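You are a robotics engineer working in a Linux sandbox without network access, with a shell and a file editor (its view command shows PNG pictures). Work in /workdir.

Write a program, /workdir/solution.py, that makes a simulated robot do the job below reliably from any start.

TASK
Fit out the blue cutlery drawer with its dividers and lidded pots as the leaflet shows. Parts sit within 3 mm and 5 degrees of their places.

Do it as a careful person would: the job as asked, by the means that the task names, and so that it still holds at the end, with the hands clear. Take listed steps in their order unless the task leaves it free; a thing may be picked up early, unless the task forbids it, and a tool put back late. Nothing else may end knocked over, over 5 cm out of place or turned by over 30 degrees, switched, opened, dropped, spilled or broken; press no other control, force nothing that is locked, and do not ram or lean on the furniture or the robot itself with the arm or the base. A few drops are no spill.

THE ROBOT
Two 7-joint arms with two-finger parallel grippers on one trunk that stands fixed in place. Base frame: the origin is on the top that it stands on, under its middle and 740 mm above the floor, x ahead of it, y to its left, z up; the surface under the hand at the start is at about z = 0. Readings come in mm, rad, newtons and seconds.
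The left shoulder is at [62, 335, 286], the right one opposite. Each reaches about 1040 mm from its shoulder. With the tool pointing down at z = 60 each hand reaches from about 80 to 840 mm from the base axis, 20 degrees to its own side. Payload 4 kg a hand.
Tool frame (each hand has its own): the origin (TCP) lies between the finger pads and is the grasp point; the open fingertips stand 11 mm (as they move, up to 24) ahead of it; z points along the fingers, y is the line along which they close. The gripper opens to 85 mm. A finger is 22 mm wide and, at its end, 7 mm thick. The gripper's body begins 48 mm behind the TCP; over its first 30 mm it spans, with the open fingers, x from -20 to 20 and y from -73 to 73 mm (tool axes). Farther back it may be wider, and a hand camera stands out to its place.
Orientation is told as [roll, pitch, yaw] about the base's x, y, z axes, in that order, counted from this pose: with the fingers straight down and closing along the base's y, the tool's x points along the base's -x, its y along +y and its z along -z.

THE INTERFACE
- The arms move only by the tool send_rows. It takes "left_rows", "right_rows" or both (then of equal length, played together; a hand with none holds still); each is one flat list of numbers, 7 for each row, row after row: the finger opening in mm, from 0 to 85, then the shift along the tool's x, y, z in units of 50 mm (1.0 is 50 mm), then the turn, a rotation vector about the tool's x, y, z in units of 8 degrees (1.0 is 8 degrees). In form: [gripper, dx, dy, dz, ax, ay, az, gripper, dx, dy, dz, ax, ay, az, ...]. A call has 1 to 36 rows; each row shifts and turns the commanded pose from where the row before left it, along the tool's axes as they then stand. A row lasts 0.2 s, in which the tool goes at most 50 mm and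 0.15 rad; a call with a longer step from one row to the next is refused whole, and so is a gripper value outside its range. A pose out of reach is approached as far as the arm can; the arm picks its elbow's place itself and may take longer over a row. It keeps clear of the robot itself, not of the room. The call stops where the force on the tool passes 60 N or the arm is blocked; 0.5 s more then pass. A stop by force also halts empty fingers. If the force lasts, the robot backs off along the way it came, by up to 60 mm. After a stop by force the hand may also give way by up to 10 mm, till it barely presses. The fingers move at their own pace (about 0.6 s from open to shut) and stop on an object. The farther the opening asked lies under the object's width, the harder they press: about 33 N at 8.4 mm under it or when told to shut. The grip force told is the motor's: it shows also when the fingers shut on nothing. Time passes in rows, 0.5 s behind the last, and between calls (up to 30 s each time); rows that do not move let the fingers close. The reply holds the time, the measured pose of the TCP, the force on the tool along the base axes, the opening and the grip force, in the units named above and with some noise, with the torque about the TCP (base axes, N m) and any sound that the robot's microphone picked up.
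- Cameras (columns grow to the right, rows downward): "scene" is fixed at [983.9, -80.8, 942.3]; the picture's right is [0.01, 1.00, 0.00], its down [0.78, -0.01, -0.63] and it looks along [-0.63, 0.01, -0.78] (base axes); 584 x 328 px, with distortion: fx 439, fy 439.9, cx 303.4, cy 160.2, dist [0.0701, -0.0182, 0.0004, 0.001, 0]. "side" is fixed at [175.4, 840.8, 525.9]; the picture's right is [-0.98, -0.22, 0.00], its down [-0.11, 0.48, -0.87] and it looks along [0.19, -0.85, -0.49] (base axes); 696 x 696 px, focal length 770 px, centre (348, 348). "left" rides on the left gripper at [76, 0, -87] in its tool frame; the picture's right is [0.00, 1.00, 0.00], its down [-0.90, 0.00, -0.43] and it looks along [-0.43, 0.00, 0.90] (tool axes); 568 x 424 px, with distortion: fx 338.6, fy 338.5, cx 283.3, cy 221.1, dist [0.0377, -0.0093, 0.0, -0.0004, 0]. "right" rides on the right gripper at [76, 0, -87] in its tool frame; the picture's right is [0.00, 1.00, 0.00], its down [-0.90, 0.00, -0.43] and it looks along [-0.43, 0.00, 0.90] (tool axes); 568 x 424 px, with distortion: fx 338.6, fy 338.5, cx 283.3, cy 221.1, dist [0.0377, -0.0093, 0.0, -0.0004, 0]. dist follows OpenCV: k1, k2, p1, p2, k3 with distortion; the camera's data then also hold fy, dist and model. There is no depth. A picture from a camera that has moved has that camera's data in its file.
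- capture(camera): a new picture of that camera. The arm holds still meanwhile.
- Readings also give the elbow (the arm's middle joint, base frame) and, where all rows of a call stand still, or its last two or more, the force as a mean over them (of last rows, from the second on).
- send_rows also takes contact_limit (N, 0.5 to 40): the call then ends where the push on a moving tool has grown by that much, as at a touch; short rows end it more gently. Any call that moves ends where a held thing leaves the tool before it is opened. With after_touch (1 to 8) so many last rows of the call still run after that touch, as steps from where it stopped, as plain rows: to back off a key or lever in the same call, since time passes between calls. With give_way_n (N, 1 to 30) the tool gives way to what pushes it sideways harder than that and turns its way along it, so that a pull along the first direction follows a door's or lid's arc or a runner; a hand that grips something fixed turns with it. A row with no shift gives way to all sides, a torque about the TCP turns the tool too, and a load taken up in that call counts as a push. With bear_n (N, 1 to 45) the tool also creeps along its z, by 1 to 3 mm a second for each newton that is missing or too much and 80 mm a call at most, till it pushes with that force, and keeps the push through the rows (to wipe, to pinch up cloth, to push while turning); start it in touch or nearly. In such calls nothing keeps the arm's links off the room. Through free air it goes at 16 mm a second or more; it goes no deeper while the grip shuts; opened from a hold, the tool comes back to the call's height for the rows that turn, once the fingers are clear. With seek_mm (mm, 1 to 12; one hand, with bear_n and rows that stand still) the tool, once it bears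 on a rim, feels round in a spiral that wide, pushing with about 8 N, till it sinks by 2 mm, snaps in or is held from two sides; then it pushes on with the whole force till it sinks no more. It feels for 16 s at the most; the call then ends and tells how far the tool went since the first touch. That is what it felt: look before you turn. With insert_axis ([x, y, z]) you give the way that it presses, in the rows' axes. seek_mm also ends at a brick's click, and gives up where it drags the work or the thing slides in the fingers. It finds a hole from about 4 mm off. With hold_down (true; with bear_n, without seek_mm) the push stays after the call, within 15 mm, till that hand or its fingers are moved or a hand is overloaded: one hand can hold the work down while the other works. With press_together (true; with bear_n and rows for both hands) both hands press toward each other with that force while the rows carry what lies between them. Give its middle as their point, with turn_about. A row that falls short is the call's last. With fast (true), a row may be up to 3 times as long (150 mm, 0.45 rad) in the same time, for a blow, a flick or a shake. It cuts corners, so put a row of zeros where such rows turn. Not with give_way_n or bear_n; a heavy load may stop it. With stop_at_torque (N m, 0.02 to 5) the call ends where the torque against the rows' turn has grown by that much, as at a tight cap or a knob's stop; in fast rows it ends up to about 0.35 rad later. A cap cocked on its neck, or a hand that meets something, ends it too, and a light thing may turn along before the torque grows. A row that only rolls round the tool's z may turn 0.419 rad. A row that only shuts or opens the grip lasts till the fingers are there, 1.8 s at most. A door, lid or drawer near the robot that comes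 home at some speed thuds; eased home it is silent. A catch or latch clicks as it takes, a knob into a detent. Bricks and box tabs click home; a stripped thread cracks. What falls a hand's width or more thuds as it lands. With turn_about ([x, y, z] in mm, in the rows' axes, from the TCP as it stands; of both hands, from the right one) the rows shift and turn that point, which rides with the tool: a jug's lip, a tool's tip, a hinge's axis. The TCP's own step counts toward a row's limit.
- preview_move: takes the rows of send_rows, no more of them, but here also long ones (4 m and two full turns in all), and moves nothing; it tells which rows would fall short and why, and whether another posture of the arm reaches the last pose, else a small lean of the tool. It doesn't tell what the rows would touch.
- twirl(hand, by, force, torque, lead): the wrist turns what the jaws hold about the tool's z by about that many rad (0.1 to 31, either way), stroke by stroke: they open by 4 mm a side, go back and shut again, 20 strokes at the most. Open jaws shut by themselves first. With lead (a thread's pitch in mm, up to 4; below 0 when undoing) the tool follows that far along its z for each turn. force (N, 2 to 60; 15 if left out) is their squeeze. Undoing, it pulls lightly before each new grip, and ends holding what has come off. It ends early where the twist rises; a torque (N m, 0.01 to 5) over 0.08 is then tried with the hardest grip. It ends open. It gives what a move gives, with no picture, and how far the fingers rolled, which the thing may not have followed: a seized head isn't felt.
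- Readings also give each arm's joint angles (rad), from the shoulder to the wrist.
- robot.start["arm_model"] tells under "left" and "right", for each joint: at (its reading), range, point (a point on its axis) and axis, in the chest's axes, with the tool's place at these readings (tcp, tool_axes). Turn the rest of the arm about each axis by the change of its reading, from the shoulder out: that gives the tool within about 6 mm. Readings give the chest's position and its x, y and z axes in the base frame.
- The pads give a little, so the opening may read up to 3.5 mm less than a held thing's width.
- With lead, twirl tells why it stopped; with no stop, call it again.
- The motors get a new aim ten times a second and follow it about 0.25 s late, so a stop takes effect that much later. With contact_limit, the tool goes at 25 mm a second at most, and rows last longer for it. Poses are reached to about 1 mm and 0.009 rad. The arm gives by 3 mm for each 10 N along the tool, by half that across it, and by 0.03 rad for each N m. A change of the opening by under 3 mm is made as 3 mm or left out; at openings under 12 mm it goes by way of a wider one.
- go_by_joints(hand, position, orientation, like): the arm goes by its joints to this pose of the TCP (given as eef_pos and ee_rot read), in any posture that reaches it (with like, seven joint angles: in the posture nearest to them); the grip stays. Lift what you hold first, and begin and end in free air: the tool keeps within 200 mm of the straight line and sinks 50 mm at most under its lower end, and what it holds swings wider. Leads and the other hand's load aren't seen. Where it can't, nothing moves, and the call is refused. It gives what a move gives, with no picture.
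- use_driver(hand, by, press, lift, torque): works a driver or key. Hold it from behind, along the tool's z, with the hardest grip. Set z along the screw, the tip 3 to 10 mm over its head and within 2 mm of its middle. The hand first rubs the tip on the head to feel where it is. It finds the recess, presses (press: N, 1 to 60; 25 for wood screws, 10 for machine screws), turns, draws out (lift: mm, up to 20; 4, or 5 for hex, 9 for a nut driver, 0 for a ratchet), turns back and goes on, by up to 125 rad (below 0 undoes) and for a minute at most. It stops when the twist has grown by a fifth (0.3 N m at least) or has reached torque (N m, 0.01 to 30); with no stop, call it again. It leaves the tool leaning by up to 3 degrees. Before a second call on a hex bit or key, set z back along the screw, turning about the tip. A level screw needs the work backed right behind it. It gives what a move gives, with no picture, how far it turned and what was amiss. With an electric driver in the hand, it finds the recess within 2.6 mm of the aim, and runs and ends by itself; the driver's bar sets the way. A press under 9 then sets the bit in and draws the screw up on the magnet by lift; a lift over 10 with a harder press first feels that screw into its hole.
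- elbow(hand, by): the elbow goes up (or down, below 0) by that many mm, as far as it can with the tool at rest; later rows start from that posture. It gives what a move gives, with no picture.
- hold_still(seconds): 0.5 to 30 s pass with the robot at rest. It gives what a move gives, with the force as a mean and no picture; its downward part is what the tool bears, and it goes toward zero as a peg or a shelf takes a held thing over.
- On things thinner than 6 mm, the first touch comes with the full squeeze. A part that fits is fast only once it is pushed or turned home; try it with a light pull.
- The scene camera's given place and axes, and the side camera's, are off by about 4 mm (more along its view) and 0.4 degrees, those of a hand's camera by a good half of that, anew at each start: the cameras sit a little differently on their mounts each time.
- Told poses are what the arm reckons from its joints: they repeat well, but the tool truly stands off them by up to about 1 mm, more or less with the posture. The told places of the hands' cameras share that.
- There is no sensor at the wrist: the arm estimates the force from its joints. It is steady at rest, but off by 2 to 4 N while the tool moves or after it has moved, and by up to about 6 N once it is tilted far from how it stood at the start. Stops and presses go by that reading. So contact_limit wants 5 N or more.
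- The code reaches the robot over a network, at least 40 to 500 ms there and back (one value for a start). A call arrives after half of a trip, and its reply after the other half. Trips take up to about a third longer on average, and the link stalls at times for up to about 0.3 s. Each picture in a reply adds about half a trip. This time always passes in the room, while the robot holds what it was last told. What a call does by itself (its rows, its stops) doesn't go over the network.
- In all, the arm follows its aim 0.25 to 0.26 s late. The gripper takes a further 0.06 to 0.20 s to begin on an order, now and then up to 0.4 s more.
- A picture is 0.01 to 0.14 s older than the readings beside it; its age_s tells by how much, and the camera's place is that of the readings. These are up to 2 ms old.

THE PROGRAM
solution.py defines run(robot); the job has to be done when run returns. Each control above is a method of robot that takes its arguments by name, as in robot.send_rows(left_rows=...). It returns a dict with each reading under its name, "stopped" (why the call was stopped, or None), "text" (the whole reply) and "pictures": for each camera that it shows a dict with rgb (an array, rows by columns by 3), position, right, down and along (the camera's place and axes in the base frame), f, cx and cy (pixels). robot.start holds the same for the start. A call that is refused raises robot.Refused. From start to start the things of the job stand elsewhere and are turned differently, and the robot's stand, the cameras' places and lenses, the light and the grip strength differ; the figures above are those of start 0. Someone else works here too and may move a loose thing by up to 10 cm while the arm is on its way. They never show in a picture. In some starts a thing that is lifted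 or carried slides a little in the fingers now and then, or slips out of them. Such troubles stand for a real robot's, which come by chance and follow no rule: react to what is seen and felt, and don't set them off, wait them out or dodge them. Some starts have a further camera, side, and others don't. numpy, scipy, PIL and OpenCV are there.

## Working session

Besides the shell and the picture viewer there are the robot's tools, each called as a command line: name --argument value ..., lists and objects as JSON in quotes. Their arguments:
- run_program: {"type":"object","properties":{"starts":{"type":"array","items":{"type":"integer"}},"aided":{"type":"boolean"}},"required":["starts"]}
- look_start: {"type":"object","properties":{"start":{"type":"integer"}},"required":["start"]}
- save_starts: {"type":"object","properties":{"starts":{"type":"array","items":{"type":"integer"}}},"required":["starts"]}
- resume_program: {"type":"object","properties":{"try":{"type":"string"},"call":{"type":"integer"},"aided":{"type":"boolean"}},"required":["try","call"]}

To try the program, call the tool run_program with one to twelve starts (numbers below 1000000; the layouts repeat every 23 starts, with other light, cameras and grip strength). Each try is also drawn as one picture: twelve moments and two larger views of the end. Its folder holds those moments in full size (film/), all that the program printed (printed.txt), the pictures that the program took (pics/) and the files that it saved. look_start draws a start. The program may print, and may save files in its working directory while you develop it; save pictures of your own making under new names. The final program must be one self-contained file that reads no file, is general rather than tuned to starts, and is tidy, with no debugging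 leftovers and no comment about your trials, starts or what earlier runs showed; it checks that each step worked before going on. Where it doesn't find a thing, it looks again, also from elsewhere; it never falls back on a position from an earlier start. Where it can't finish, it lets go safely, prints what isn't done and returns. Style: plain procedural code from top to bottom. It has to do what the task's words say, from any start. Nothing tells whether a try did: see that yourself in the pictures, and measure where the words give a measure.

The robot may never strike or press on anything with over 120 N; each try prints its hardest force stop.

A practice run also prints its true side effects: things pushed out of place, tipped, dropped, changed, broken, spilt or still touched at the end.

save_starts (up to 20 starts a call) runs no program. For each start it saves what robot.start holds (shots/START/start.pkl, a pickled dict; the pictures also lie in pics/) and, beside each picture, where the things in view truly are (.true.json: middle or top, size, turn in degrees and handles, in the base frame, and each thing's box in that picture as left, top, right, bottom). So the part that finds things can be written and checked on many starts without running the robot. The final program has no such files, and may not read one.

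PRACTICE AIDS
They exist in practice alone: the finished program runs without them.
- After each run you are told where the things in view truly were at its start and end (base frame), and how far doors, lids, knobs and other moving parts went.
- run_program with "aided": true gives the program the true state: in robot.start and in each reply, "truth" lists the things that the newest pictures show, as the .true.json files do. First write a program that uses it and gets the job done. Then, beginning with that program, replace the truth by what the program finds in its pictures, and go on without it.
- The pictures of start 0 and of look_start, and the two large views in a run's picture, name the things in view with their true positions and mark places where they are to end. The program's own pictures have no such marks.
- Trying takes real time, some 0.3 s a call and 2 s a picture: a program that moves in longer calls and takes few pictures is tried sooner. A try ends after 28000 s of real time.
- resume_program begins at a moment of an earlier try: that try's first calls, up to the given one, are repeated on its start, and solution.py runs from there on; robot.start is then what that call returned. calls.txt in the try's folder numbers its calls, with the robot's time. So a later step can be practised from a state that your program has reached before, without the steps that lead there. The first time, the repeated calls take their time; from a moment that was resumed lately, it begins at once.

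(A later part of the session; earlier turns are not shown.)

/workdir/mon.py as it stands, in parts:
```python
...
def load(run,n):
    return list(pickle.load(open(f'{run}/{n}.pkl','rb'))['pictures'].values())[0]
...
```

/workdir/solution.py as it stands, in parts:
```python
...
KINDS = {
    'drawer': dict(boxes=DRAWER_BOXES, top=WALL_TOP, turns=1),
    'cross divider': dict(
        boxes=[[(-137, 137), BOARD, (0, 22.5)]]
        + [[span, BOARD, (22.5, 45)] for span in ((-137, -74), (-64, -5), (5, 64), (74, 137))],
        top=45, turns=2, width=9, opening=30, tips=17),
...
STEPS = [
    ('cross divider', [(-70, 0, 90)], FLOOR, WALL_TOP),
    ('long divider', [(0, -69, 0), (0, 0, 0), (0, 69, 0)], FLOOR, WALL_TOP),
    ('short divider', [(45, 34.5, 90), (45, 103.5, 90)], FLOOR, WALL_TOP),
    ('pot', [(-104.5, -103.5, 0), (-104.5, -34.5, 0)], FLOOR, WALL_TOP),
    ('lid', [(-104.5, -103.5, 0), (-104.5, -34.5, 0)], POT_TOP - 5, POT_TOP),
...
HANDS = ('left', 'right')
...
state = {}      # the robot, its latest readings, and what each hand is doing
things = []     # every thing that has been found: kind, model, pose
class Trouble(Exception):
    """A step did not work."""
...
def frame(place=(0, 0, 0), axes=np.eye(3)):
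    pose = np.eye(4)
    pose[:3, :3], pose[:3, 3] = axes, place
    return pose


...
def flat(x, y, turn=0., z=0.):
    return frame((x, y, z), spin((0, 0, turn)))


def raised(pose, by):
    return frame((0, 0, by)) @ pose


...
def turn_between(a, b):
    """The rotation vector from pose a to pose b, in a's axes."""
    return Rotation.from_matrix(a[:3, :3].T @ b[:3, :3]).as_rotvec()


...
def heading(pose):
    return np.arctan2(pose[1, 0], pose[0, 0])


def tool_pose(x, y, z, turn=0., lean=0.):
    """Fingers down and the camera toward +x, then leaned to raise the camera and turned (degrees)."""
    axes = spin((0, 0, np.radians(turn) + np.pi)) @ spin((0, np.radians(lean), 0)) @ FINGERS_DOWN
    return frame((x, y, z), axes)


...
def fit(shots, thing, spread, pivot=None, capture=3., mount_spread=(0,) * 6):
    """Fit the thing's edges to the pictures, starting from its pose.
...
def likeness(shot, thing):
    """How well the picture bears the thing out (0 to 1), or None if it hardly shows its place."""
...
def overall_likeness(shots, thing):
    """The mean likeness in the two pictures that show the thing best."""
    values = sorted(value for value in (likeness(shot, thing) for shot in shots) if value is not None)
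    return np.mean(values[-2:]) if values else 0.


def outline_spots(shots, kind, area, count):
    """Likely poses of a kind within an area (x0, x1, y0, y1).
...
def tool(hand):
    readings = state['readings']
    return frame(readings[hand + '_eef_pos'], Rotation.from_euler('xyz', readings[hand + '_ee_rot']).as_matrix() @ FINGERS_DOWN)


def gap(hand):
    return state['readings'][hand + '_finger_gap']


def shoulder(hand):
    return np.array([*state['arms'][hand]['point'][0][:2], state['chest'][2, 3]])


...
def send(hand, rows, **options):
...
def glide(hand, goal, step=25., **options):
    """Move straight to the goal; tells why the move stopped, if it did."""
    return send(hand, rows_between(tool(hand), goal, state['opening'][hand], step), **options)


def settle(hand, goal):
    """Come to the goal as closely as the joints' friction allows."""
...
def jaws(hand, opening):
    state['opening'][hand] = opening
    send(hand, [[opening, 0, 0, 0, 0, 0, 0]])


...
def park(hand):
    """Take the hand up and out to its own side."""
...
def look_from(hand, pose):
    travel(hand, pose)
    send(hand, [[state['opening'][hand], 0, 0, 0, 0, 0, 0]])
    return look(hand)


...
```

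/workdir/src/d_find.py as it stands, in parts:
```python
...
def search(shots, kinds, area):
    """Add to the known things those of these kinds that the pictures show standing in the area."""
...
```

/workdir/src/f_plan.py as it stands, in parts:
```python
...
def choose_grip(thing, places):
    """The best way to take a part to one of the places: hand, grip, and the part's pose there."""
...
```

```bash
cd /workdir; cat src/e_arm.py src/f_plan.py src/dev_survey.py; cat t9.py off.py lay.py
```

```text
# ------------------------------------------------------------------ the arms

def call(control, **arguments):
    """Use one of the robot's controls, keep its readings, and tell why it stopped, if it did."""
    reply = getattr(state['robot'], control)(**arguments)
    state['readings'] = reply
    return reply['stopped']


def tool(hand):
    readings = state['readings']
    return frame(readings[hand + '_eef_pos'], Rotation.from_euler('xyz', readings[hand + '_ee_rot']).as_matrix() @ FINGERS_DOWN)


def gap(hand):
    return state['readings'][hand + '_finger_gap']


def shoulder(hand):
    return np.array([*state['arms'][hand]['point'][0][:2], state['chest'][2, 3]])


def chain(hand, angles):
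    """The tool's pose, and the joints' points and axes, at these joint angles."""
    arm, moved, points, axes = state['arms'][hand], state['chest'], [], []
    for point, axis, at, angle in zip(np.array(arm['point']), np.array(arm['axis']), arm['at'], angles):
        points.append(apply(moved, point))
        axes.append(moved[:3, :3] @ axis)
        turned = spin(axis / norm(axis) * (angle - at))
        moved = moved @ frame(point - turned @ point, turned)
    return moved @ frame(arm['tcp'], np.array(arm['tool_axes']).T), np.array(points), np.array(axes)


def wrist(pose):
    return apply(pose, (0, 0, -310))


def posture(hand, pose):
    """Joint angles that reach the pose with the elbow up and well within range, or None."""
    out = wrist(pose) - shoulder(hand)
    if not 252 < norm(out) < 715:
        return None
    up, bearing = np.sign(state['arms'][hand]['axis'][0][2]), np.arctan2(out[1], out[0])
    angles = np.array([up * bearing, .6, 0, 1.6, 0, 1, up * ((heading(pose) - bearing + np.pi) % (2 * np.pi) - np.pi)])
    for _ in range(30):
        reached, points, axes = chain(hand, angles)
        error = np.append((pose - reached)[:3, 3] / 300, reached[:3, :3] @ turn_between(reached, pose))
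        if norm(error) < 1e-3:
            limits = np.array(state['arms'][hand]['range'])[:, 1] - [.3, .2, .2, .02, 1.4, .15, .3]
            return angles if (np.abs(angles) < limits).all() and angles[5] > .15 else None
        slopes = np.vstack([np.cross(axes, reached[:3, 3] - points).T / 300, axes.T]) * [1, 1, 0, 1, 1, 1, 1]
        step = slopes.T @ np.linalg.solve(slopes @ slopes.T + 1e-4 * np.eye(6), error)
        angles += step * min(1, .5 / np.abs(step).max())
    return None


def rows_between(start, goal, opening, step):
    """Rows for a straight move in steps of at most this many mm."""
    turn, shift = turn_between(start, goal), (goal - start)[:3, 3]
    count = int(max(1, np.ceil(norm(shift) / step), np.ceil(norm(turn) / .08)))
    return [[opening, *(shift @ start[:3, :3] @ spin(turn * k / count) / count / 50), *(np.degrees(turn) / count / 8)]
            for k in range(count)]


def send(hand, rows, **options):
    for first in range(0, len(rows), 36):
        numbers = [float(number) for row in rows[first:first + 36] for number in row]
        stopped = call('send_rows', **{hand + '_rows': numbers}, **options)
        if stopped:
            return stopped
    return None


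def glide(hand, goal, step=25., **options):
    """Move straight to the goal; tells why the move stopped, if it did."""
    return send(hand, rows_between(tool(hand), goal, state['opening'][hand], step), **options)


def settle(hand, goal):
    """Come to the goal as closely as the joints' friction allows."""
    for _ in range(4):
        if distance(tool(hand), goal) < .35 and norm(turn_between(tool(hand), goal)) < .0025:
            return
        if glide(hand, goal):
            raise Trouble('the hand was stopped')


def jaws(hand, opening):
    state['opening'][hand] = opening
    send(hand, [[opening, 0, 0, 0, 0, 0, 0]])


def rise(hand, height):
    if tool(hand)[2, 3] < height - 5 and glide(hand, at_height(tool(hand), height)):
        raise Trouble('the hand was stopped on its way up')


def swing(hand, goal):
    """Go through free air to a pose, by the joints, with the elbow up."""
    angles = posture(hand, goal)
    if angles is None:
        raise Trouble('a pose is out of reach')
    orientation = Rotation.from_matrix(goal[:3, :3] @ FINGERS_DOWN).as_euler('xyz')
    try:
        stopped = call('go_by_joints', hand=hand, position=goal[:3, 3].tolist(),
                       orientation=orientation.tolist(), like=angles.tolist())
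    except state['robot'].Refused as refusal:
        raise Trouble('the arm found no way') from refusal
    if stopped:
        raise Trouble('the hand was stopped on its way')


def park(hand):
    """Take the hand up and out to its own side."""
    if not state['parked'][hand]:
        rise(hand, TRAVEL_HEIGHT)
        side = np.sign(shoulder(hand)[1])
        swing(hand, tool_pose(*(shoulder(hand)[:2] + [250, side * 220]), 330, side * 40))
        state['parked'][hand] = True


def travel(hand, goal):
    """Go to a pose over everything on the table, with the other hand out of the way."""
    park(HANDS[hand == 'left'])
    state['parked'][hand] = False
    rise(hand, TRAVEL_HEIGHT)
    swing(hand, at_height(goal, max(goal[2, 3], TRAVEL_HEIGHT)))
    if goal[2, 3] < TRAVEL_HEIGHT and glide(hand, goal):
        raise Trouble('the hand was stopped on its way down')


def look(hand):
    picture = state['robot'].capture(camera=hand)['pictures'][hand]
    return make_shot(hand, picture, tool(hand), gap(hand))


def look_from(hand, pose):
    travel(hand, pose)
    send(hand, [[state['opening'][hand], 0, 0, 0, 0, 0, 0]])
    return look(hand)


# ------------------------------------------------------------------ choosing a grip

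def grip_on(kind, turn, lean):
    """The tool's pose in a part's frame, when it holds the part from above."""
    grip = tool_pose(0, 0, 0, turn, lean)
    along, slant = grip[:3, 2], np.radians(lean)
    middle = KINDS[kind]['tips'] + 11 * abs(np.sin(slant)) + 7 * np.cos(slant)
    grip[:3, 3] = (0, 0, middle) - (tip_ahead(KINDS[kind]['width']) - 7) * along
    return grip


def hand_points(opening):
    """Points all over the hand, its camera and the wrist, in the tool's frame."""
    boxes = [*finger_boxes(opening), [(-38, 38), (-45, 45), (-150, -55)], [(50, 105), (-40, 40), (-125, -70)],
             [(-42, 42), (-42, 42), (-330, -150)]]
    grids = [np.meshgrid(*(np.linspace(low, high, int((high - low) / 14) + 2) for low, high in box)) for box in boxes]
    return np.vstack([np.stack(grid, -1).reshape(-1, 3) for grid in grids])


def clearance(pose, kind, but):
    """The least distance between the table, a column or a known thing and a hand that takes or leaves a part."""
    points = apply(pose, np.vstack([hand_points(KINDS[kind]['opening']), hand_points(KINDS[kind]['width'])]))
    least = min(points[:, 2].min(), *(norm(points[:, :2] - shoulder(hand)[:2], axis=1).min() - 50 for hand in HANDS))
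    points = points[points[:, 2] < 125]
    for thing in things:
        if thing is not but and distance(thing['pose'], pose) < 400 and len(points):
            local, boxes = apply(inv(thing['pose']), points)[:, None], MODELS[thing['kind']]['boxes']
            least = min(least, norm(np.maximum(np.maximum(boxes[:, :, 0] - local, local - boxes[:, :, 1]), 0), axis=2).min())
    return least


def within_reach(hand, pose):
    """Whether the arm can go straight up from the pose, clear of the trunk and the other arm."""
    line = np.linspace(shoulder(hand), wrist(pose), 25)[:, :2]
    other = shoulder(HANDS[hand == 'left'])[:2]
    return (norm(line - state['chest'][:2, 3], axis=1).min() > 85 and norm(line - other, axis=1).min() > 190
            and posture(hand, pose) is not None and posture(hand, at_height(pose, TRAVEL_HEIGHT)) is not None)


def awkwardness(hand, pose):
    """A cost for poses near the limits of the arm's reach and of its wrist's roll."""
    low, high = wrist(pose) - shoulder(hand), wrist(at_height(pose, TRAVEL_HEIGHT)) - shoulder(hand)
    if norm(low) < 252 or norm(high) > 715:
        return np.inf
    roll = abs((heading(pose) - np.arctan2(low[1], low[0]) + np.pi) % (2 * np.pi) - np.pi)
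    return .3 * max(0, 265 - norm(low)) + .2 * max(0, norm(high) - 670) + 1.5 * roll ** 2


def choose_grip(thing, places):
    """The best way to take a part to one of the places: hand, grip, and the part's pose there."""
    kind, ways = thing['kind'], []
    turns = range(0, 360, {'lid': 15, 'pot': 90}.get(kind, 180))
    leans = range(-20, 21, 5) if 'divider' in kind else range(-36, 25, 4)
    for hand, turn, lean in itertools.product(HANDS, turns, leans):
        grip = grip_on(kind, turn, lean)
        cost = abs(lean) + awkwardness(hand, thing['pose'] @ grip) + 15 * thing['failed'].count((hand, turn))
        if cost < np.inf:
            ways += [(cost + awkwardness(hand, goal @ grip) + rank, hand, turn, grip, place, goal)
                     for rank, place in enumerate(places) for goal in same_poses(thing, place)]
    best, best_cost = None, np.inf
    for cost, hand, turn, grip, place, goal in sorted(ways, key=lambda way: way[0]):
        if cost >= best_cost:
            break
        if within_reach(hand, thing['pose'] @ grip) and within_reach(hand, goal @ grip):
            room = clearance(thing['pose'] @ grip, kind, thing)
            cost += 2 * max(0, 12 - room)
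            if room > 3 and cost < best_cost and clearance(goal @ grip, kind, thing) > 1.5:
                best, best_cost = dict(hand=hand, turn=turn, grip=grip, goal=goal), cost
    return best


import pickle
def run(robot):
    start=robot.start
    state.update(robot=robot, readings=start, arms=start['arm_model'], chest=frame(start['chest position']),
                 mount={h:np.eye(4) for h in HANDS}, opening={h:85 for h in HANDS}, parked={h:False for h in HANDS})
    t=[t for t in start.get('truth',[]) if t['name']=='cutlery drawer']
    from_layout={}
    out={}
    def snap(name,h,p):
        s=look_from(h,p); out[name]=({k:v for k,v in s.items() if k not in('image','warmth','fingers')},gap(h))
        print(name,state['readings']['clock'],state['readings'][h+'_joint angles'])
    snap('o','left',tool_pose(340,-20,380,0,15))
    s=make_shot('left',out['o'][0],tool('left'),85)
    best=None
    for p in outline_spots([s],'drawer',(200,500,-250,200),2):
      for tw in (0,np.pi/2,np.pi,-np.pi/2):
        t=dict(kind='drawer',pose=p@flat(0,0,tw));t['pose'],m=fit([s],t,(8,8,8,.01,.01,.05),capture=8);t['q']=likeness(s,t) or 0
        if best is None or t['q']>best['q']: best=t
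    c=best['pose'][:2,3];print(c,best['q'])
    for h in HANDS:
        sg=1 if h=='left' else -1
        for k,(dx,dy,z,turn,lean) in enumerate([(0,0,300,-90*sg,0),(-60,-60*sg,220,-140*sg,10),(60,-60*sg,220,-45*sg,10),(60,60*sg,220,45*sg,10),(-20,0,330,0,15)]):
            snap(f'c{h}{k}',h,tool_pose(c[0]+dx,c[1]+dy,z,turn,lean))
        if h=='left':
            snap('l0',h,tool_pose(340,330,330,0,12));snap('l1',h,tool_pose(340,300,300,-90,5))
        else:
            snap('r0',h,tool_pose(200,-140,380,55,0));snap('r1',h,tool_pose(470,-330,380,0,15));snap('r2',h,tool_pose(420,-520,380,0,15));snap('r3',h,tool_pose(270,-470,380,-35,0))
    pickle.dump(out,open('survey.pkl','wb'))
exec(open('off.py').read())
INV={'beech pot':'pot','walnut lid':'lid'}
for st in range(23):
    L=layout(st);c=[t for t in L if 'drawer' in t['name']][0]['centre']
    things[:]=[dict(kind='drawer',pose=flat(c[0]-25.5,c[1]),home=True)];t0=time.time()
    for t in L:
        k=INV.get(t['name'],t['name'])
        if k in KINDS: things.append(dict(kind=k,pose=flat(*t['centre'][:2],np.radians(t['yaw']+180*(k=='long divider'))),home=False,failed=[]))
    out=[]
    for kind,places,z,rim in STEPS:
        for x,y,a in places:
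            place=things[0]['pose']@flat(x,y,np.radians(a),z)
            for t in [t for t in things if t['kind']==kind and not t['home']]:
                w=choose_grip(t,[place])
                if w: break
                out.append('NONE%s'%t['pose'][:2,3])
            if w:
                g=w['grip'];room=clearance(t['pose']@g,kind,t);t['pose']=w['goal'];t['home']=True
                out.append(f"{kind[:2]}:{w['hand'][0]}{np.degrees(np.arctan2(g[2,0],-g[2,2])):.0f}/{np.degrees(heading(w['goal']@g)):.0f}"+(f'!{room:.0f}' if room<11 else ''))
    print(st,*out,round(time.time()-t0,1))
A,L=prep(3)
from rect import rect
cv2.imwrite('pics/a.png',np.hstack([rect(A[k],z,-150,150,-150,150,.5) for k,z in [('r0',0),('cleft4',0),('r0',150)]]))
import sys,pickle,time
exec(''.join(open('src/'+f).read() for f in ['a_head.py','b_model.py','c_vision.py','d_find.py','e_arm.py','f_plan.py']))
_s=pickle.load(open('shots/5/start.pkl','rb'));state.update(arms=_s['arm_model'],chest=frame(_s['chest position']))
from lay import layout
np.set_printoptions(precision=2,suppress=True,linewidth=200,legacy='1.25')
NAME={'pot':'beech pot','lid':'walnut lid'}
STARTS=[3, 8, 13, 22, 28, 4, 23, 6, 10, 11, 14, 21]
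def prep(st):
    d=pickle.load(open(f'runs/010_start{st}/survey.pkl','rb'))
    S={k:make_shot(v['hand'],v,v['tool'],g) for k,(v,g) in d.items()}
    L=layout(st%23);c=[t for t in L if 'drawer' in t['name']][0]['centre']
    state['mount']={h:np.eye(4) for h in HANDS};things[:]=[dict(kind='drawer',pose=flat(c[0]-25.5,c[1]))];d=things[0]
    for h in HANDS:
        d['pose'],state['mount'][h]=fit([S[f'c{h}{k}'] for k in range(5)],d,(10,10,.3,.001,.001,.03),capture=9,mount_spread=(3,3,5,.007,.007,.007))
    return S,L
import json,glob,numpy as np,cv2
def layout(st):
    things={}
    for f in glob.glob(f'shots/{st}/pics/*.true.json'):
        for t in json.load(open(f))['things']: things[(t['name'],*t['centre'])]=t
    return list(things.values())
if __name__=='__main__':
    ims=[]
    for st in range(23):
        im=np.full((330,420,3),255,np.uint8)
        P=lambda x,y:(int((520-y)/3),int((850-x)/3))
        for t in layout(st):
            a=np.radians(t['yaw']);c,s=np.cos(a),np.sin(a);l,w=t['size'][0]/2,t['size'][1]/2
            q=np.array([P(t['centre'][0]+c*i*l-s*j*w,t['centre'][1]+s*i*l+c*j*w) for i,j in [(1,1),(1,-1),(-1,-1),(-1,1)]])
            col={'beech pot':(0,140,255),'walnut lid':(0,0,150),'leaflet':(0,160,0)}.get(t['name'],(0,0,0))
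            cv2.polylines(im,[q],True,col,1,cv2.LINE_AA)
        for y in (330,-330): cv2.circle(im,P(60,y),15,(128,128,128),-1)
        cv2.circle(im,P(60,-330),79,(200,200,200),1);cv2.circle(im,P(60,330),243,(200,200,200),1);cv2.circle(im,P(0,0),12,(0,0,0),-1)
        cv2.putText(im,str(st),(5,20),0,.6,(0,0,0),2);cv2.rectangle(im,(0,0),(419,329),(0,0,0));ims.append(im)
    ims.append(ims[0]*0)
    cv2.imwrite('pics/a.png',np.vstack([np.hstack(ims[i:i+4]) for i in range(0,24,4)]))
```

```bash
cd /workdir; python lay.py; cat t7.py; cat rect.py mon.py; ls runs/010_start3 runs/010_start3/*; cat runs/010_start3/printed.txt | head -50
```

```text
exec(open('off.py').read())
for st in STARTS:
    A,L=prep(st);t0=time.time()
    SL=[A[k] for k in ['l0','l1']];SR=[A[k] for k in ['r0','r1','r2','r3']]
    search(SL,['cross divider','long divider'],(150,500,150,550))
    for k in ['pot','short divider','lid']: search(SR,[k],(-60,680,-680,-150))
    out=[]
    for t in things[1:]:
        e=min((norm(t['pose'][:2,3]-q['centre'][:2]) for q in L if q['name']==NAME.get(t['kind'],t['kind'])))
        ok=e<4 and (t['kind']!='long divider' or abs(heading(t['pose']))<1)
        alt=''
        if t['kind'] in('cross divider','long divider'):
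            k0,p0=t['kind'],t['pose'];v=[]
            for k,tw in [('cross divider',0),('long divider',0),('long divider',np.pi)]:
                t['kind'],t['pose']=k,p0@flat(0,0,tw);v.append(overall_likeness(SL,t))
            t['kind'],t['pose']=k0,p0;v.sort();alt='(%.2f)'%(v[-1]-v[-2])
        out.append(f"{t['kind'][:3]} {t['value']:.2f}{alt}"+('' if ok else f' WRONG {e:.0f}'))
    print(st,len(things)-1,*out,round(time.time()-t0))
from mon import *; from cam import *
def rect(c,z,x0,x1,y0,y1,s=.5):
    X,Y=np.meshgrid(np.arange(x0,x1,s),np.arange(y0,y1,s),indexing='ij')
    q=project(c,np.dstack([X,Y,X*0+z])).astype(np.float32)
    im=cv2.remap(c['rgb'][:,:,::-1].copy(),q[...,0],q[...,1],cv2.INTER_CUBIC)
    for x in range(int(np.ceil(x0/50)*50),int(x1),50): cv2.line(im,(0,int((x-x0)/s)),(im.shape[1],int((x-x0)/s)),(0,255,0),1);cv2.putText(im,str(x),(0,int((x-x0)/s)),0,.4,(0,255,255))
    for y in range(int(np.ceil(y0/50)*50),int(y1),50): cv2.line(im,(int((y-y0)/s),0),(int((y-y0)/s),im.shape[0]),(0,255,0),1);cv2.putText(im,str(y),(int((y-y0)/s),12),0,.4,(0,255,255))
    return im
if __name__=='__main__':
    cv2.imwrite('pics/a.png',np.hstack([rect(load('runs/005_start1',n),55,170,540,-240,140,.45) for n in ['d0','d2']]))
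import pickle,cv2,numpy as np,sys
def load(run,n):
    return list(pickle.load(open(f'{run}/{n}.pkl','rb'))['pictures'].values())[0]
if __name__=='__main__':
    run,out=sys.argv[1:3]; names=sys.argv[3:]
    ims=[cv2.resize(load(run,n)['rgb'][:,:,::-1].copy(),None,fx=1.5,fy=1.5,interpolation=cv2.INTER_CUBIC) for n in names]
    for im,n in zip(ims,names): cv2.putText(im,n,(5,20),0,.7,(0,255,255),2)
    if len(ims)%2: ims.append(ims[0]*0)
    cv2.imwrite('pics/'+out+'.png',np.vstack([np.hstack(ims[i:i+2]) for i in range(0,len(ims),2)]))
runs/010_start3/calls.txt
runs/010_start3/film.png
runs/010_start3/printed.txt
runs/010_start3/solution.py
runs/010_start3/survey.pkl

runs/010_start3:
calls.txt
film
film.png
pics
printed.txt
solution.py
survey.pkl

runs/010_start3/film:
00_0s.png
01_8s.png
02_27s.png
03_32s.png
04_38s.png
05_53s.png
06_59s.png
07_71s.png
08_81s.png
09_87s.png
10_103s.png
11_108s.png

runs/010_start3/pics:
000_left.json
000_left.png
000_right.json
000_right.png
000_scene.json
000_scene.png
000_side.json
000_side.png
006_left.json
006_left.png
010_left.json
010_left.png
014_left.json
014_left.png
018_left.json
018_left.png
022_left.json
022_left.png
025_left.json
025_left.png
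029_left.json
029_left.png
033_left.json
033_left.png
039_right.json
039_right.png
042_right.json
042_right.png
046_right.json
046_right.png
050_right.json
050_right.png
053_right.json
053_right.png
057_right.json
057_right.png
060_right.json
060_right.png
064_right.json
064_right.png
067_right.json
067_right.png
o 19.7 [1.016, 0.215, -0.04, 1.412, 0.241, 1.388, -1.082]
[294.30761318   1.33388818] 0.9111429568594235
cleft0 28.1 [0.922, 0.243, -0.037, 1.602, 0.01, 1.297, 0.613]
cleft1 32.5 [0.99, 0.349, -0.044, 1.744, -0.182, 1.033, 1.504]
cleft2 39.0 [0.93, 0.389, -0.007, 1.679, 0.035, 0.906, -0.171]
cleft3 45.2 [0.902, 0.312, 0.038, 1.798, 0.188, 1.051, -1.742]
cleft4 48.3 [1.175, 0.117, -0.003, 1.693, 0.257, 1.239, -1.251]
l0 53.6 [0.026, -0.22, 0.026, 1.995, 0.005, 1.161, -0.005]
l1 59.9 [0.103, -0.047, 0.089, 1.934, -0.086, 1.255, 1.583]
cright0 71.0 [0.902, 0.25, -0.061, 1.593, 0.012, 1.3, 0.607]
cright1 75.2 [0.976, 0.351, -0.066, 1.74, -0.173, 1.028, 1.492]
cright2 81.7 [0.946, 0.391, 0.009, 1.677, 0.028, 0.904, -0.168]
cright3 87.9 [0.901, 0.318, 0.033, 1.791, 0.187, 1.058, -1.751]
cright4 91.1 [1.194, 0.124, 0.01, 1.686, 0.257, 1.243, -1.26]
r0 96.5 [0.934, -0.188, 0.0, 1.789, 0.002, 1.538, 0.026]
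r1 100.4 [0.211, 0.03, 0.225, 1.63, -0.012, 1.216, 0.016]
r2 104.1 [-0.543, 0.058, 0.058, 1.599, -0.154, 1.271, 0.632]
r3 107.6 [-0.552, -0.147, 0.035, 1.756, 0.005, 1.534, -0.026]
```

View /workdir/pics/a.png

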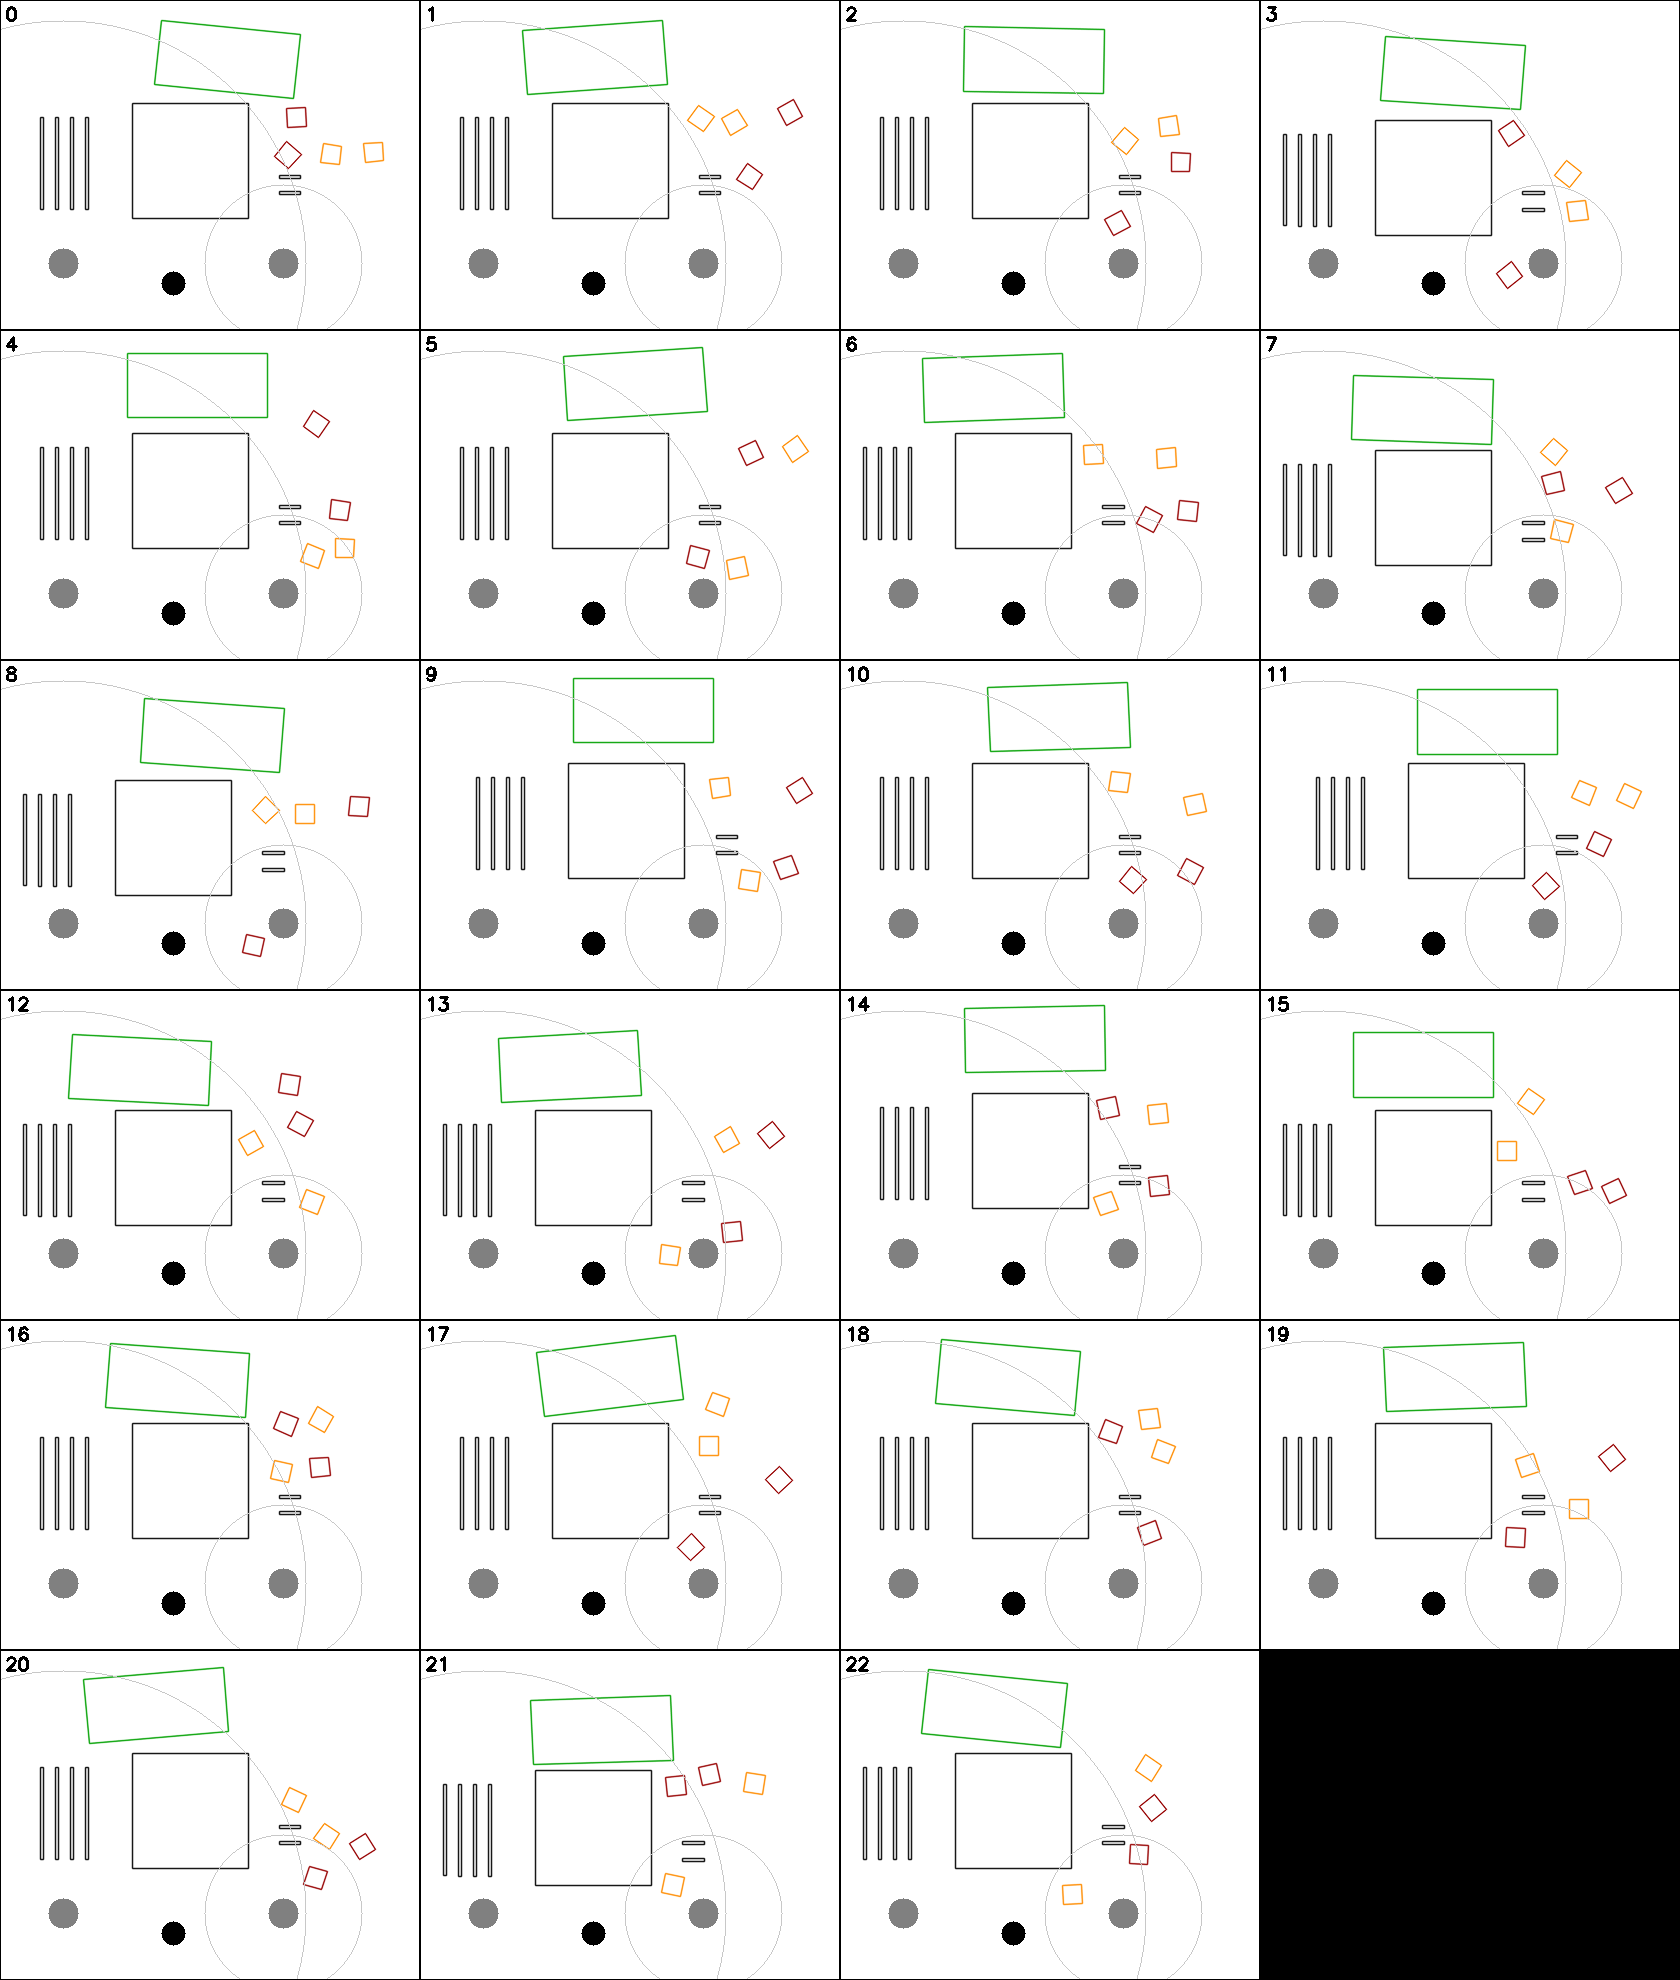

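View /workdir/start0/pics/000_scene.png

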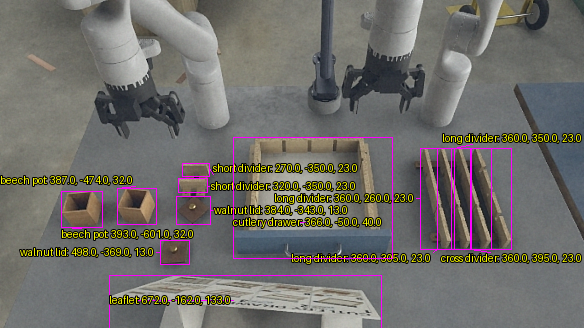

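```bash
cd /workdir; python - <<'E'
import json
d=json.load(open('shots/0/pics/000_scene.true.json'));print(d['things'][:3])
E
head -30 runs/010_start3/calls.txt | cut -c1-200; ls runs/007_start1 runs/008_start1; cat runs/008_start1/printed.txt | head -30 | cut -c1-400
```

```text
[{'name': 'cross divider', 'centre': [360.0, 395.0, 23.0], 'size': [274.0, 9.0, 45.0], 'yaw': 0.0, 'tilt': 0, 'foot_top_z': [0.0, 45.0], 'box': [470, 148, 511, 249]}, {'name': 'long divider', 'centre': [360.0, 350.0, 23.0], 'size': [276.0, 9.0, 45.0], 'yaw': 180.0, 'tilt': 0, 'foot_top_z': [0.0, 45.0], 'box': [454, 148, 491, 249]}, {'name': 'long divider', 'centre': [360.0, 305.0, 23.0], 'size': [276.0, 9.0, 45.0], 'yaw': 180.0, 'tilt': 0, 'foot_top_z': [0.0, 45.0], 'box': [437, 148, 471, 249]}]
1 8.1 s go_by_joints
2 18.9 s go_by_joints
3 19.7 s send_rows
4 19.8 s capture
5 27.3 s go_by_joints
6 28.1 s send_rows
7 28.1 s capture
8 31.7 s go_by_joints
9 32.5 s send_rows
10 32.5 s capture
11 38.2 s go_by_joints
12 39.0 s send_rows
13 39.1 s capture
14 44.4 s go_by_joints
15 45.2 s send_rows
16 45.3 s capture
17 47.6 s go_by_joints
18 48.3 s send_rows
19 48.4 s capture
20 52.8 s go_by_joints
21 53.6 s send_rows
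22 53.7 s capture
23 59.1 s go_by_joints
24 59.9 s send_rows
25 60.0 s capture
26 65.3 s go_by_joints
27 70.2 s go_by_joints
28 71.0 s send_rows
29 71.0 s capture
30 74.4 s go_by_joints
runs/007_start1:
calls.txt
e0.pkl
e1.pkl
e2.pkl
e3.pkl
e4.pkl
e5.pkl
film
film.png
g0.pkl
g1.pkl
g2.pkl
g3.pkl
g4.pkl
k0.pkl
k1.pkl
k2.pkl
k3.pkl
pics
printed.txt
s0.pkl
s1.pkl
s2.pkl
s3.pkl
solution.py
t.pkl
t0.pkl
t1.pkl
t2.pkl
u0.pkl
u1.pkl
z.pkl

runs/008_start1:
K0.pkl
K1.pkl
K2.pkl
L0.pkl
L1.pkl
L2.pkl
S0.pkl
S1.pkl
S2.pkl
X0.pkl
X1.pkl
X2.pkl
calls.txt
film
film.png
k0.pkl
k1.pkl
k2.pkl
k3.pkl
pics
printed.txt
s0.pkl
s1.pkl
s2.pkl
s3.pkl
solution.py
z.pkl
 right [ 480. -350.  330.] err [ 0.2 -0.4  0.4] [ 3. -2.  0.] None [0.2, -2.2, -1.8] [0.45, -0.04, 0.16] 85.1 0.0 1.3 [-0.846, 0.712, -1.559, 1.443, 0.714, 1.655, 2.51]
 right [ 450. -300.  270.] err [0.  0.3 0.1] [3. 2. 2.] None [-0.2, -2.0, -0.4] [0.55, -0.25, -0.05] 85.1 0.0 4.2 [-1.415, 1.248, -2.032, 2.26, 1.196, 0.836, 2.916]
[ 466.196 -283.205  200.884] [ 498.528 -250.74   178.512]
 left [360. 260. 150.] err [-0.9  0.2  0. ] [2. 0. 2.] None [-2.0, 0.3, 1.1] [0.26, -0.24, 0.04] 30.0 0.0 7.2 [-0.173, 0.278, -0.483, 2.168, 0.194, 0.738, 2.702]
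 left [360. 260.  45.] err [-0.5  0.1  0. ] [ 2.  3. -0.] None [-1.1, 1.2, 1.1] [0.01, -0.08, 0.19] 30.0 0.0 9.2 [0.003, 0.541, -0.295, 2.29, 0.435, 0.365, 2.473]
 left [360. 260.  45.] err [-0.4  0.   0.4] [ 2.  2. -0.] None [-1.1, 0.9, 0.9] [0.0, -0.09, 0.18] 8.7 22.3 10.6 [0.003, 0.539, -0.295, 2.292, 0.436, 0.365, 2.473]
 left [360. 260. 150.] err [-0.2 -0.2  0.8] [ 2.  2. -0.] None [-1.2, 0.1, -1.0] [0.15, -0.13, -0.18] 8.7 21.6 12.8 [-0.183, 0.279, -0.497, 2.161, 0.195, 0.745, 2.698]
 left [420.   0. 280.] err [ 0.  -0.4 -0.3] [-1.  1. -0.] None [-0.9, 1.5, -1.1] [-0.1, 0.08, 0.03] 8.7 22.1 15.2 [0.513, 0.482, -0.37, 1.351, 0.171, 1.34, 1.475]
clock: 17.6
left_eef_pos: [529.3, -164.8, 252.7]
left_ee_rot: [-0.002, 0.002, 0.784]
left_force: [-0.1, 0.5, -0.3]
left_moment: [0.1, 0.13, 0.11]
left_finger_gap: 8.7
left_finger_force: 21.9
left_joint angles: [0.808, 1.182, -0.278, 0.021, 0.274, 1.937, 1.543]
left_elbow: [332.9, 53.0, 447.0]
left h
 left [ 550.8 -198.6  247.8] err [-21.5  33.8   4.9] [-3.  0. -1.] None [-0.1, 0.5, -0.3] [0.1, 0.13, 0.11] 8.7 21.9 17.6 [0.808, 1.182, -0.278, 0.021, 0.274, 1.937, 1.543]
 left [ 495.4 -156.4  243.4] err [-0.5 -0.4 -1.3] [ 4. -1.  2.] None [0.1, 1.0, -0.4] [0.13, 0.02, 0.26] 8.7 22.3 20.1 [0.801, 0.946, -0.155, 0.572, 0.129, 1.63, 0.946]
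 left [ 414.3 -151.6  234.4] err [-0.8 -0.6 -0.5] [-1. -3.  6.] None [-0.6, 1.8, 0.0] [-0.08, -0.03, -0.19] 8.7 21.8 22.7 [0.918, 0.752, -0.04, 0.979, 0.03, 1.408, 0.176]
 left [420.   0. 280.] err [-0.8  0.  -0.9] [ 3. -3.  7.] None [-1.4, -0.2, -0.7] [0.39, -0.19, 0.0] 8.7 21.9 26.2 [0.527, 0.476, -0.347, 1.356, 0.166, 1.337, 1.471]
 left [360. 260. 150.] err [-2.   0.2  0.1] [ 2. -2.  4.] None [-0.6, 0.8, -0.8] [0.3, -0.25, 0.24] 8.7 21.5 28.8 [-0.131, 0.267, -0.429, 2.173, 0.168, 0.731, 2.726]
 left [360. 260.  70.] err [-1.6 -0.4 -0.9] [ 3. -2.  4.] None [-1.2, 0.7, 0.1] [0.01, -0.18, 0.1] 8.7 21.6 30.4 [-0.012, 0.468, -0.314, 2.278, 0.344, 0.438, 2.553]
 left [360. 260.  45.] err [-1.4 -0.4  0.5] [ 3. -2.  4.] None [-3.3, -1.2, 10.8] [0.29, 0.22, 0.02] 8.7 22.2 32.3 [0.035, 0.532, -0.258, 2.297, 0.396, 0.353, 2.506]
 left [360. 260.  45.] err [-1.4 -0.3  0.4] [ 3. -2.  4.] None [-1.4, -0.7, 1.3] [0.35, -0.01, 0.08] 30.4 0.0 33.5 [0.037, 0.532, -0.257, 2.299, 0.396, 0.351, 2.505]
 left [360. 260. 150.] err [-1.8 -0.4 -0.2] [ 3. -4.  2.] None [-3.0, -0.3, -0.5] [0.26, -0.44, -0.05] 30.4 0.1 35.1 [-0.136, 0.269, -0.443, 2.171, 0.176, 0.733, 2.714]
 left [360. 395. 150.] err [-1.7  0.3  0.6] [ 2. -2.  2.] None [-0.9, -0.3, 0.1] [0.26, -0.22, 0.23] 30.4 0.1 37.0 [-0.752, 0.3, -0.653, 2.169, 0.269, 0.747, 3.063]
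 left [360. 395.  45.] err [-2.4 -0.1 -0.7] [3. 0. 4.] None [-1.9, 0.7, 0.0] [0.2, -0.31, 0.12] 30.4 0.0 39.1 [-0.609, 0.586, -0.529, 2.299, 0.747, 0.428, 2.595]
 left [360. 395.  45.] err [-2.3 -0.1 -0.2] [ 3. -2.  2.] None [-2.0, 1.1, 0.5] [0.14, -0.28, 0.09] 8.7 22.0 40.5 [-0.609, 0.583, -0.529, 2.299, 0.745, 0.428, 2.597]
```

```bash
cd /workdir; cat > src/g_job.py <<'E'
# ------------------------------------------------------------------ looking round

def find_drawer():
    for view in ((340, -20, 380, 0, 15), (300, 60, 400, -20, 20), (340, -120, 380, -45, 10)):
        shot, found = look_from('left', tool_pose(*view)), []
        for pose, quarter in itertools.product(outline_spots([shot], 'drawer', (180, 520, -250, 200), 2), range(4)):
            drawer = dict(kind='drawer', pose=pose @ flat(0, 0, quarter * np.pi / 2), home=True)
            drawer['pose'] = fit([shot], drawer, (8, 8, 8, .01, .01, .05), capture=8)[0]
            found.append((likeness(shot, drawer) or 0, drawer))
        value, drawer = max(found, key=lambda pair: pair[0], default=(0, None))
        if value > .75:
            drawer['pose'] = flat(*drawer['pose'][:2, 3], heading(drawer['pose']))
            things.insert(0, drawer)
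            return
    raise Trouble('the drawer is not in sight')


def calibrate(hand):
    """Look at the drawer from all round to learn how the hand's camera sits on its mount."""
    drawer, side = things[0], np.sign(shoulder(hand)[1])
    x, y = drawer['pose'][:2, 3]
    views = [(0, 0, 300, -90, 0), (-60, -60, 220, -140, 10), (60, -60, 220, -45, 10), (60, 60, 220, 45, 10), (-20, 0, 330, 0, 15)]
    shots = [look_from(hand, tool_pose(x + dx, y + dy * side, z, turn * side, lean)) for dx, dy, z, turn, lean in views]
    drawer['pose'], correction = fit(shots, drawer, (10, 10, .3, .001, .001, .03), capture=9,
                                     mount_spread=(3, 3, 5, .007, .007, .007))
    state['mount'][hand] = state['mount'][hand] @ correction
    if overall_likeness(shots, drawer) < .7:
        raise Trouble('the drawer could not be measured')


def survey(hand):
    """Look for the parts on this hand's side of the drawer."""
    if hand == 'left':
        shots = [look_from(hand, tool_pose(*view)) for view in ((340, 330, 330, 0, 12), (340, 300, 300, -90, 5))]
        search(shots, ['cross divider', 'long divider'], (150, 500, 150, 550))
    else:
        shots = [look_from(hand, tool_pose(*view)) for view in
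                 ((200, -140, 380, 55, 0), (470, -330, 380, 0, 15), (420, -520, 380, 0, 15), (270, -470, 380, -35, 0))]
        for kind in ('pot', 'short divider', 'lid'):
            search(shots, [kind], (-60, 680, -680, -150))


# ------------------------------------------------------------------ taking a part and putting it in

def confirm(thing, shot, spread=ON_TABLE):
    thing['pose'] = fit([shot], thing, spread)[0]
    value = likeness(shot, thing)
    if value is not None and value < .55:
        raise Trouble('the %s is not where it was' % thing['kind'])


def see_drawer(shot, spread, capture):
    """Measure the drawer anew; what is in it goes with it."""
    drawer = things[0]
    change = fit([shot], drawer, spread, capture=capture)[0] @ inv(drawer['pose'])
    for thing in things:
        if thing['home']:
            thing['pose'] = change @ thing['pose']


def see_held(thing, way, shot):
    """Measure how the part sits in the fingers."""
    thing['pose'] = shot['tool'] @ way['held']
    pivot = frame(shot['tool'][:3, 3], (thing['pose'] @ flat(0, 0, np.radians(way['turn'])))[:3, :3])
    thing['pose'] = fit([shot], thing, (2, 1, 1, .01, .02, .01), pivot, capture=2)[0]
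    way['held'] = inv(shot['tool']) @ thing['pose']


def take(thing, way):
    hand, kind = way['hand'], KINDS[thing['kind']]
    jaws(hand, kind['opening'])
    confirm(thing, look_from(hand, raised(thing['pose'] @ way['grip'], 90)))
    settle(hand, raised(thing['pose'] @ way['grip'], 45))
    if glide(hand, thing['pose'] @ way['grip'], 3, contact_limit=10):
        raise Trouble('the fingers met something')
    confirm(thing, look(hand), (1.5, 1.5, .5, .002, .002, .01))
    settle(hand, thing['pose'] @ way['grip'])
    way['held'] = inv(tool(hand)) @ thing['pose']
    jaws(hand, 0)
    if abs(gap(hand) - kind['width']) > 3:
        raise Trouble('the fingers missed it')
    see_held(thing, way, look(hand))
    if glide(hand, raised(tool(hand), 40), 8):
        raise Trouble('it could not be lifted')


def put(thing, way, rim):
    hand, place = way['hand'], inv(things[0]['pose']) @ way['goal']

    def over(height):
        return raised(things[0]['pose'] @ place, height) @ inv(way['held'])

    depth = rim - place[2, 3]
    shot = look_from(hand, over(160))
    see_held(thing, way, shot)
    see_drawer(shot, (3, 3, .3, .001, .001, .01), 4)
    if glide(hand, over(depth + 20)):
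        raise Trouble('stopped')
    settle(hand, over(depth + 5))
    shot = look(hand)
    see_held(thing, way, shot)
    see_drawer(shot, (.3, .3, .3, .001, .001, .001), 1.5)
    settle(hand, over(depth + 3))
    note('aim', inv(things[0]['pose'] @ place) @ tool(hand) @ way['held'])
    stopped = glide(hand, over(depth - 4), 1, contact_limit=5)
    note('entry', inv(things[0]['pose'] @ place) @ tool(hand) @ way['held'])
    see_held(thing, way, look(hand))
    note('seen', inv(things[0]['pose'] @ place) @ thing['pose'])
    if stopped:
        o = state['opening'][hand]
        for dy, n in ((.4, 5), (-.4, 10), (.4, 5)):
            send(hand, [[o, 0, dy / 50, 0, 0, 0, 0]] * n)
        note('swept', inv(things[0]['pose'] @ place) @ tool(hand) @ way['held'])
    stopped = glide(hand, over(-3), 2, contact_limit=8)
    note('down', inv(things[0]['pose'] @ place) @ tool(hand) @ way['held'])
    see_held(thing, way, look(hand))
    note('seen', inv(things[0]['pose'] @ place) @ thing['pose'])
    jaws(hand, KINDS[thing['kind']]['opening'])
    glide(hand, raised(tool(hand), 110))
    thing['pose'], thing['home'] = things[0]['pose'] @ place, True
    shot = look(hand)
    confirm(thing, shot, (1, 1, 3, .01, .02, .005))
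    note('final %.2f' % (likeness(shot, thing) or -1), inv(things[0]['pose'] @ place) @ thing['pose'])


def run(robot):
    start = robot.start
    state.update(robot=robot, readings=start, arms=start['arm_model'], chest=frame(start['chest position']),
                 mount=dict.fromkeys(HANDS, np.eye(4)), opening=dict.fromkeys(HANDS, 85), parked=dict.fromkeys(HANDS, False))
    things.clear()
    find_drawer()
    for hand in HANDS:
        calibrate(hand)
        survey(hand)
    for kind, places, height, rim in STEPS:
        for x, y, turn in places:
            place = things[0]['pose'] @ flat(x, y, np.radians(turn), height)
            for thing in things:
                if thing['kind'] == kind and not thing['home']:
                    way = choose_grip(thing, [place])
                    if way:
                        break
            take(thing, way)
            put(thing, way, rim)
    for hand in HANDS:
        park(hand)
E
cat > src/z_dev.py <<'E'


# ---- development logging
import pickle, time, traceback
np.set_printoptions(precision=2, suppress=True, linewidth=200, legacy='1.25')
_log = open('log.txt', 'w')
_n = [0]
def log(*a): print(*a, file=_log, flush=True)
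def six(p): return '[%.2f %.2f %.2f | %.1f %.1f %.1f]' % (*p[:3, 3], *(1e3 * turn_between(np.eye(4), p)))
def note(name, p=None): log('  ##', name, six(p) if p is not None else '')
_call = call
def call(control, **a):
    _n[0] += 1
    h = a.get('hand') or ('left' if 'left_rows' in a else 'right')
    try: s = _call(control, **a)
    except Exception as e:
        log(_n[0], control, 'EXC', repr(e)[:300]); raise
    r = state['readings']
    opt = {k: v for k, v in a.items() if k not in ('hand', 'left_rows', 'right_rows', 'position', 'orientation', 'like')}
    extra = [l for l in r['text'].split('\n') if not l.startswith(('left_', 'right_', 'clock', 'chest', 'left h', 'right h'))]
    log(_n[0], r['clock'], h[0], control[:4], len(a.get(h + '_rows', [])) // 7, opt or '', r[h + '_eef_pos'], r[h + '_ee_rot'], 'F', r[h + '_force'], r[h + '_moment'], r[h + '_finger_gap'], r[h + '_finger_force'], ('STOP ' + s[:200]) if s else '', ' / '.join(e for e in extra if 'sound' in e.lower() or 'hear' in e.lower())[:200])
    return s
_look = look
def look(hand):
    _n[0] += 1
    s = _look(hand)
    log(_n[0], 'look', hand)
    pickle.dump(dict(shot={k: v for k, v in s.items() if k not in ('image', 'warmth', 'yellow', 'fingers')}, gap=gap(hand), things=things, mount=state['mount'], way=state.get('way')), open('s%03d.pkl' % _n[0], 'wb'))
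    return s
_take = take
def take(thing, way):
    g = way['grip']; state['way'] = way
    log('==== take', thing['kind'], thing['pose'][:3, 3], '%.1f' % np.degrees(heading(thing['pose'])), way['hand'], way['turn'], 'lean %.0f' % np.degrees(np.arctan2(g[2, 0], -g[2, 2])), 'call', _n[0])
    return _take(thing, way)
_see_held = see_held
def see_held(thing, way, shot):
    r = _see_held(thing, way, shot)
    note('held %.2f' % (likeness(shot, thing) or -1), way['grip'] @ way['held']); return r
_see_drawer = see_drawer
def see_drawer(shot, *a):
    p = things[0]['pose']; r = _see_drawer(shot, *a)
    note('drawer %.2f' % (likeness(shot, things[0]) or -1), inv(p) @ things[0]['pose']); return r
_confirm = confirm
def confirm(thing, shot, *a):
    p = thing['pose']
    try: return _confirm(thing, shot, *a)
    finally: note('confirm %.2f' % (likeness(shot, thing) or -1), inv(p) @ thing['pose'])
_ti = Trouble.__init__
def _init(self, *a): log('!!!! TROUBLE', *a); _ti(self, *a)
Trouble.__init__ = _init
_run = run
def run(robot):
    try: _run(robot)
    except Exception as e:
        log(traceback.format_exc()); print('CRASH', repr(e), _n[0])
E
cat > build.sh <<'E'
#!/bin/bash
cd /workdir; cat src/[a-y]_*.py > solution.py; if [ "$1" != final ]; then cat src/z_dev.py >> solution.py; fi; python -m py_compile solution.py
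E
chmod +x build.sh; mv src/dev_survey.py dev_survey.py; ./build.sh; wc solution.py
```

```text
  881  5305 41178 solution.py
```

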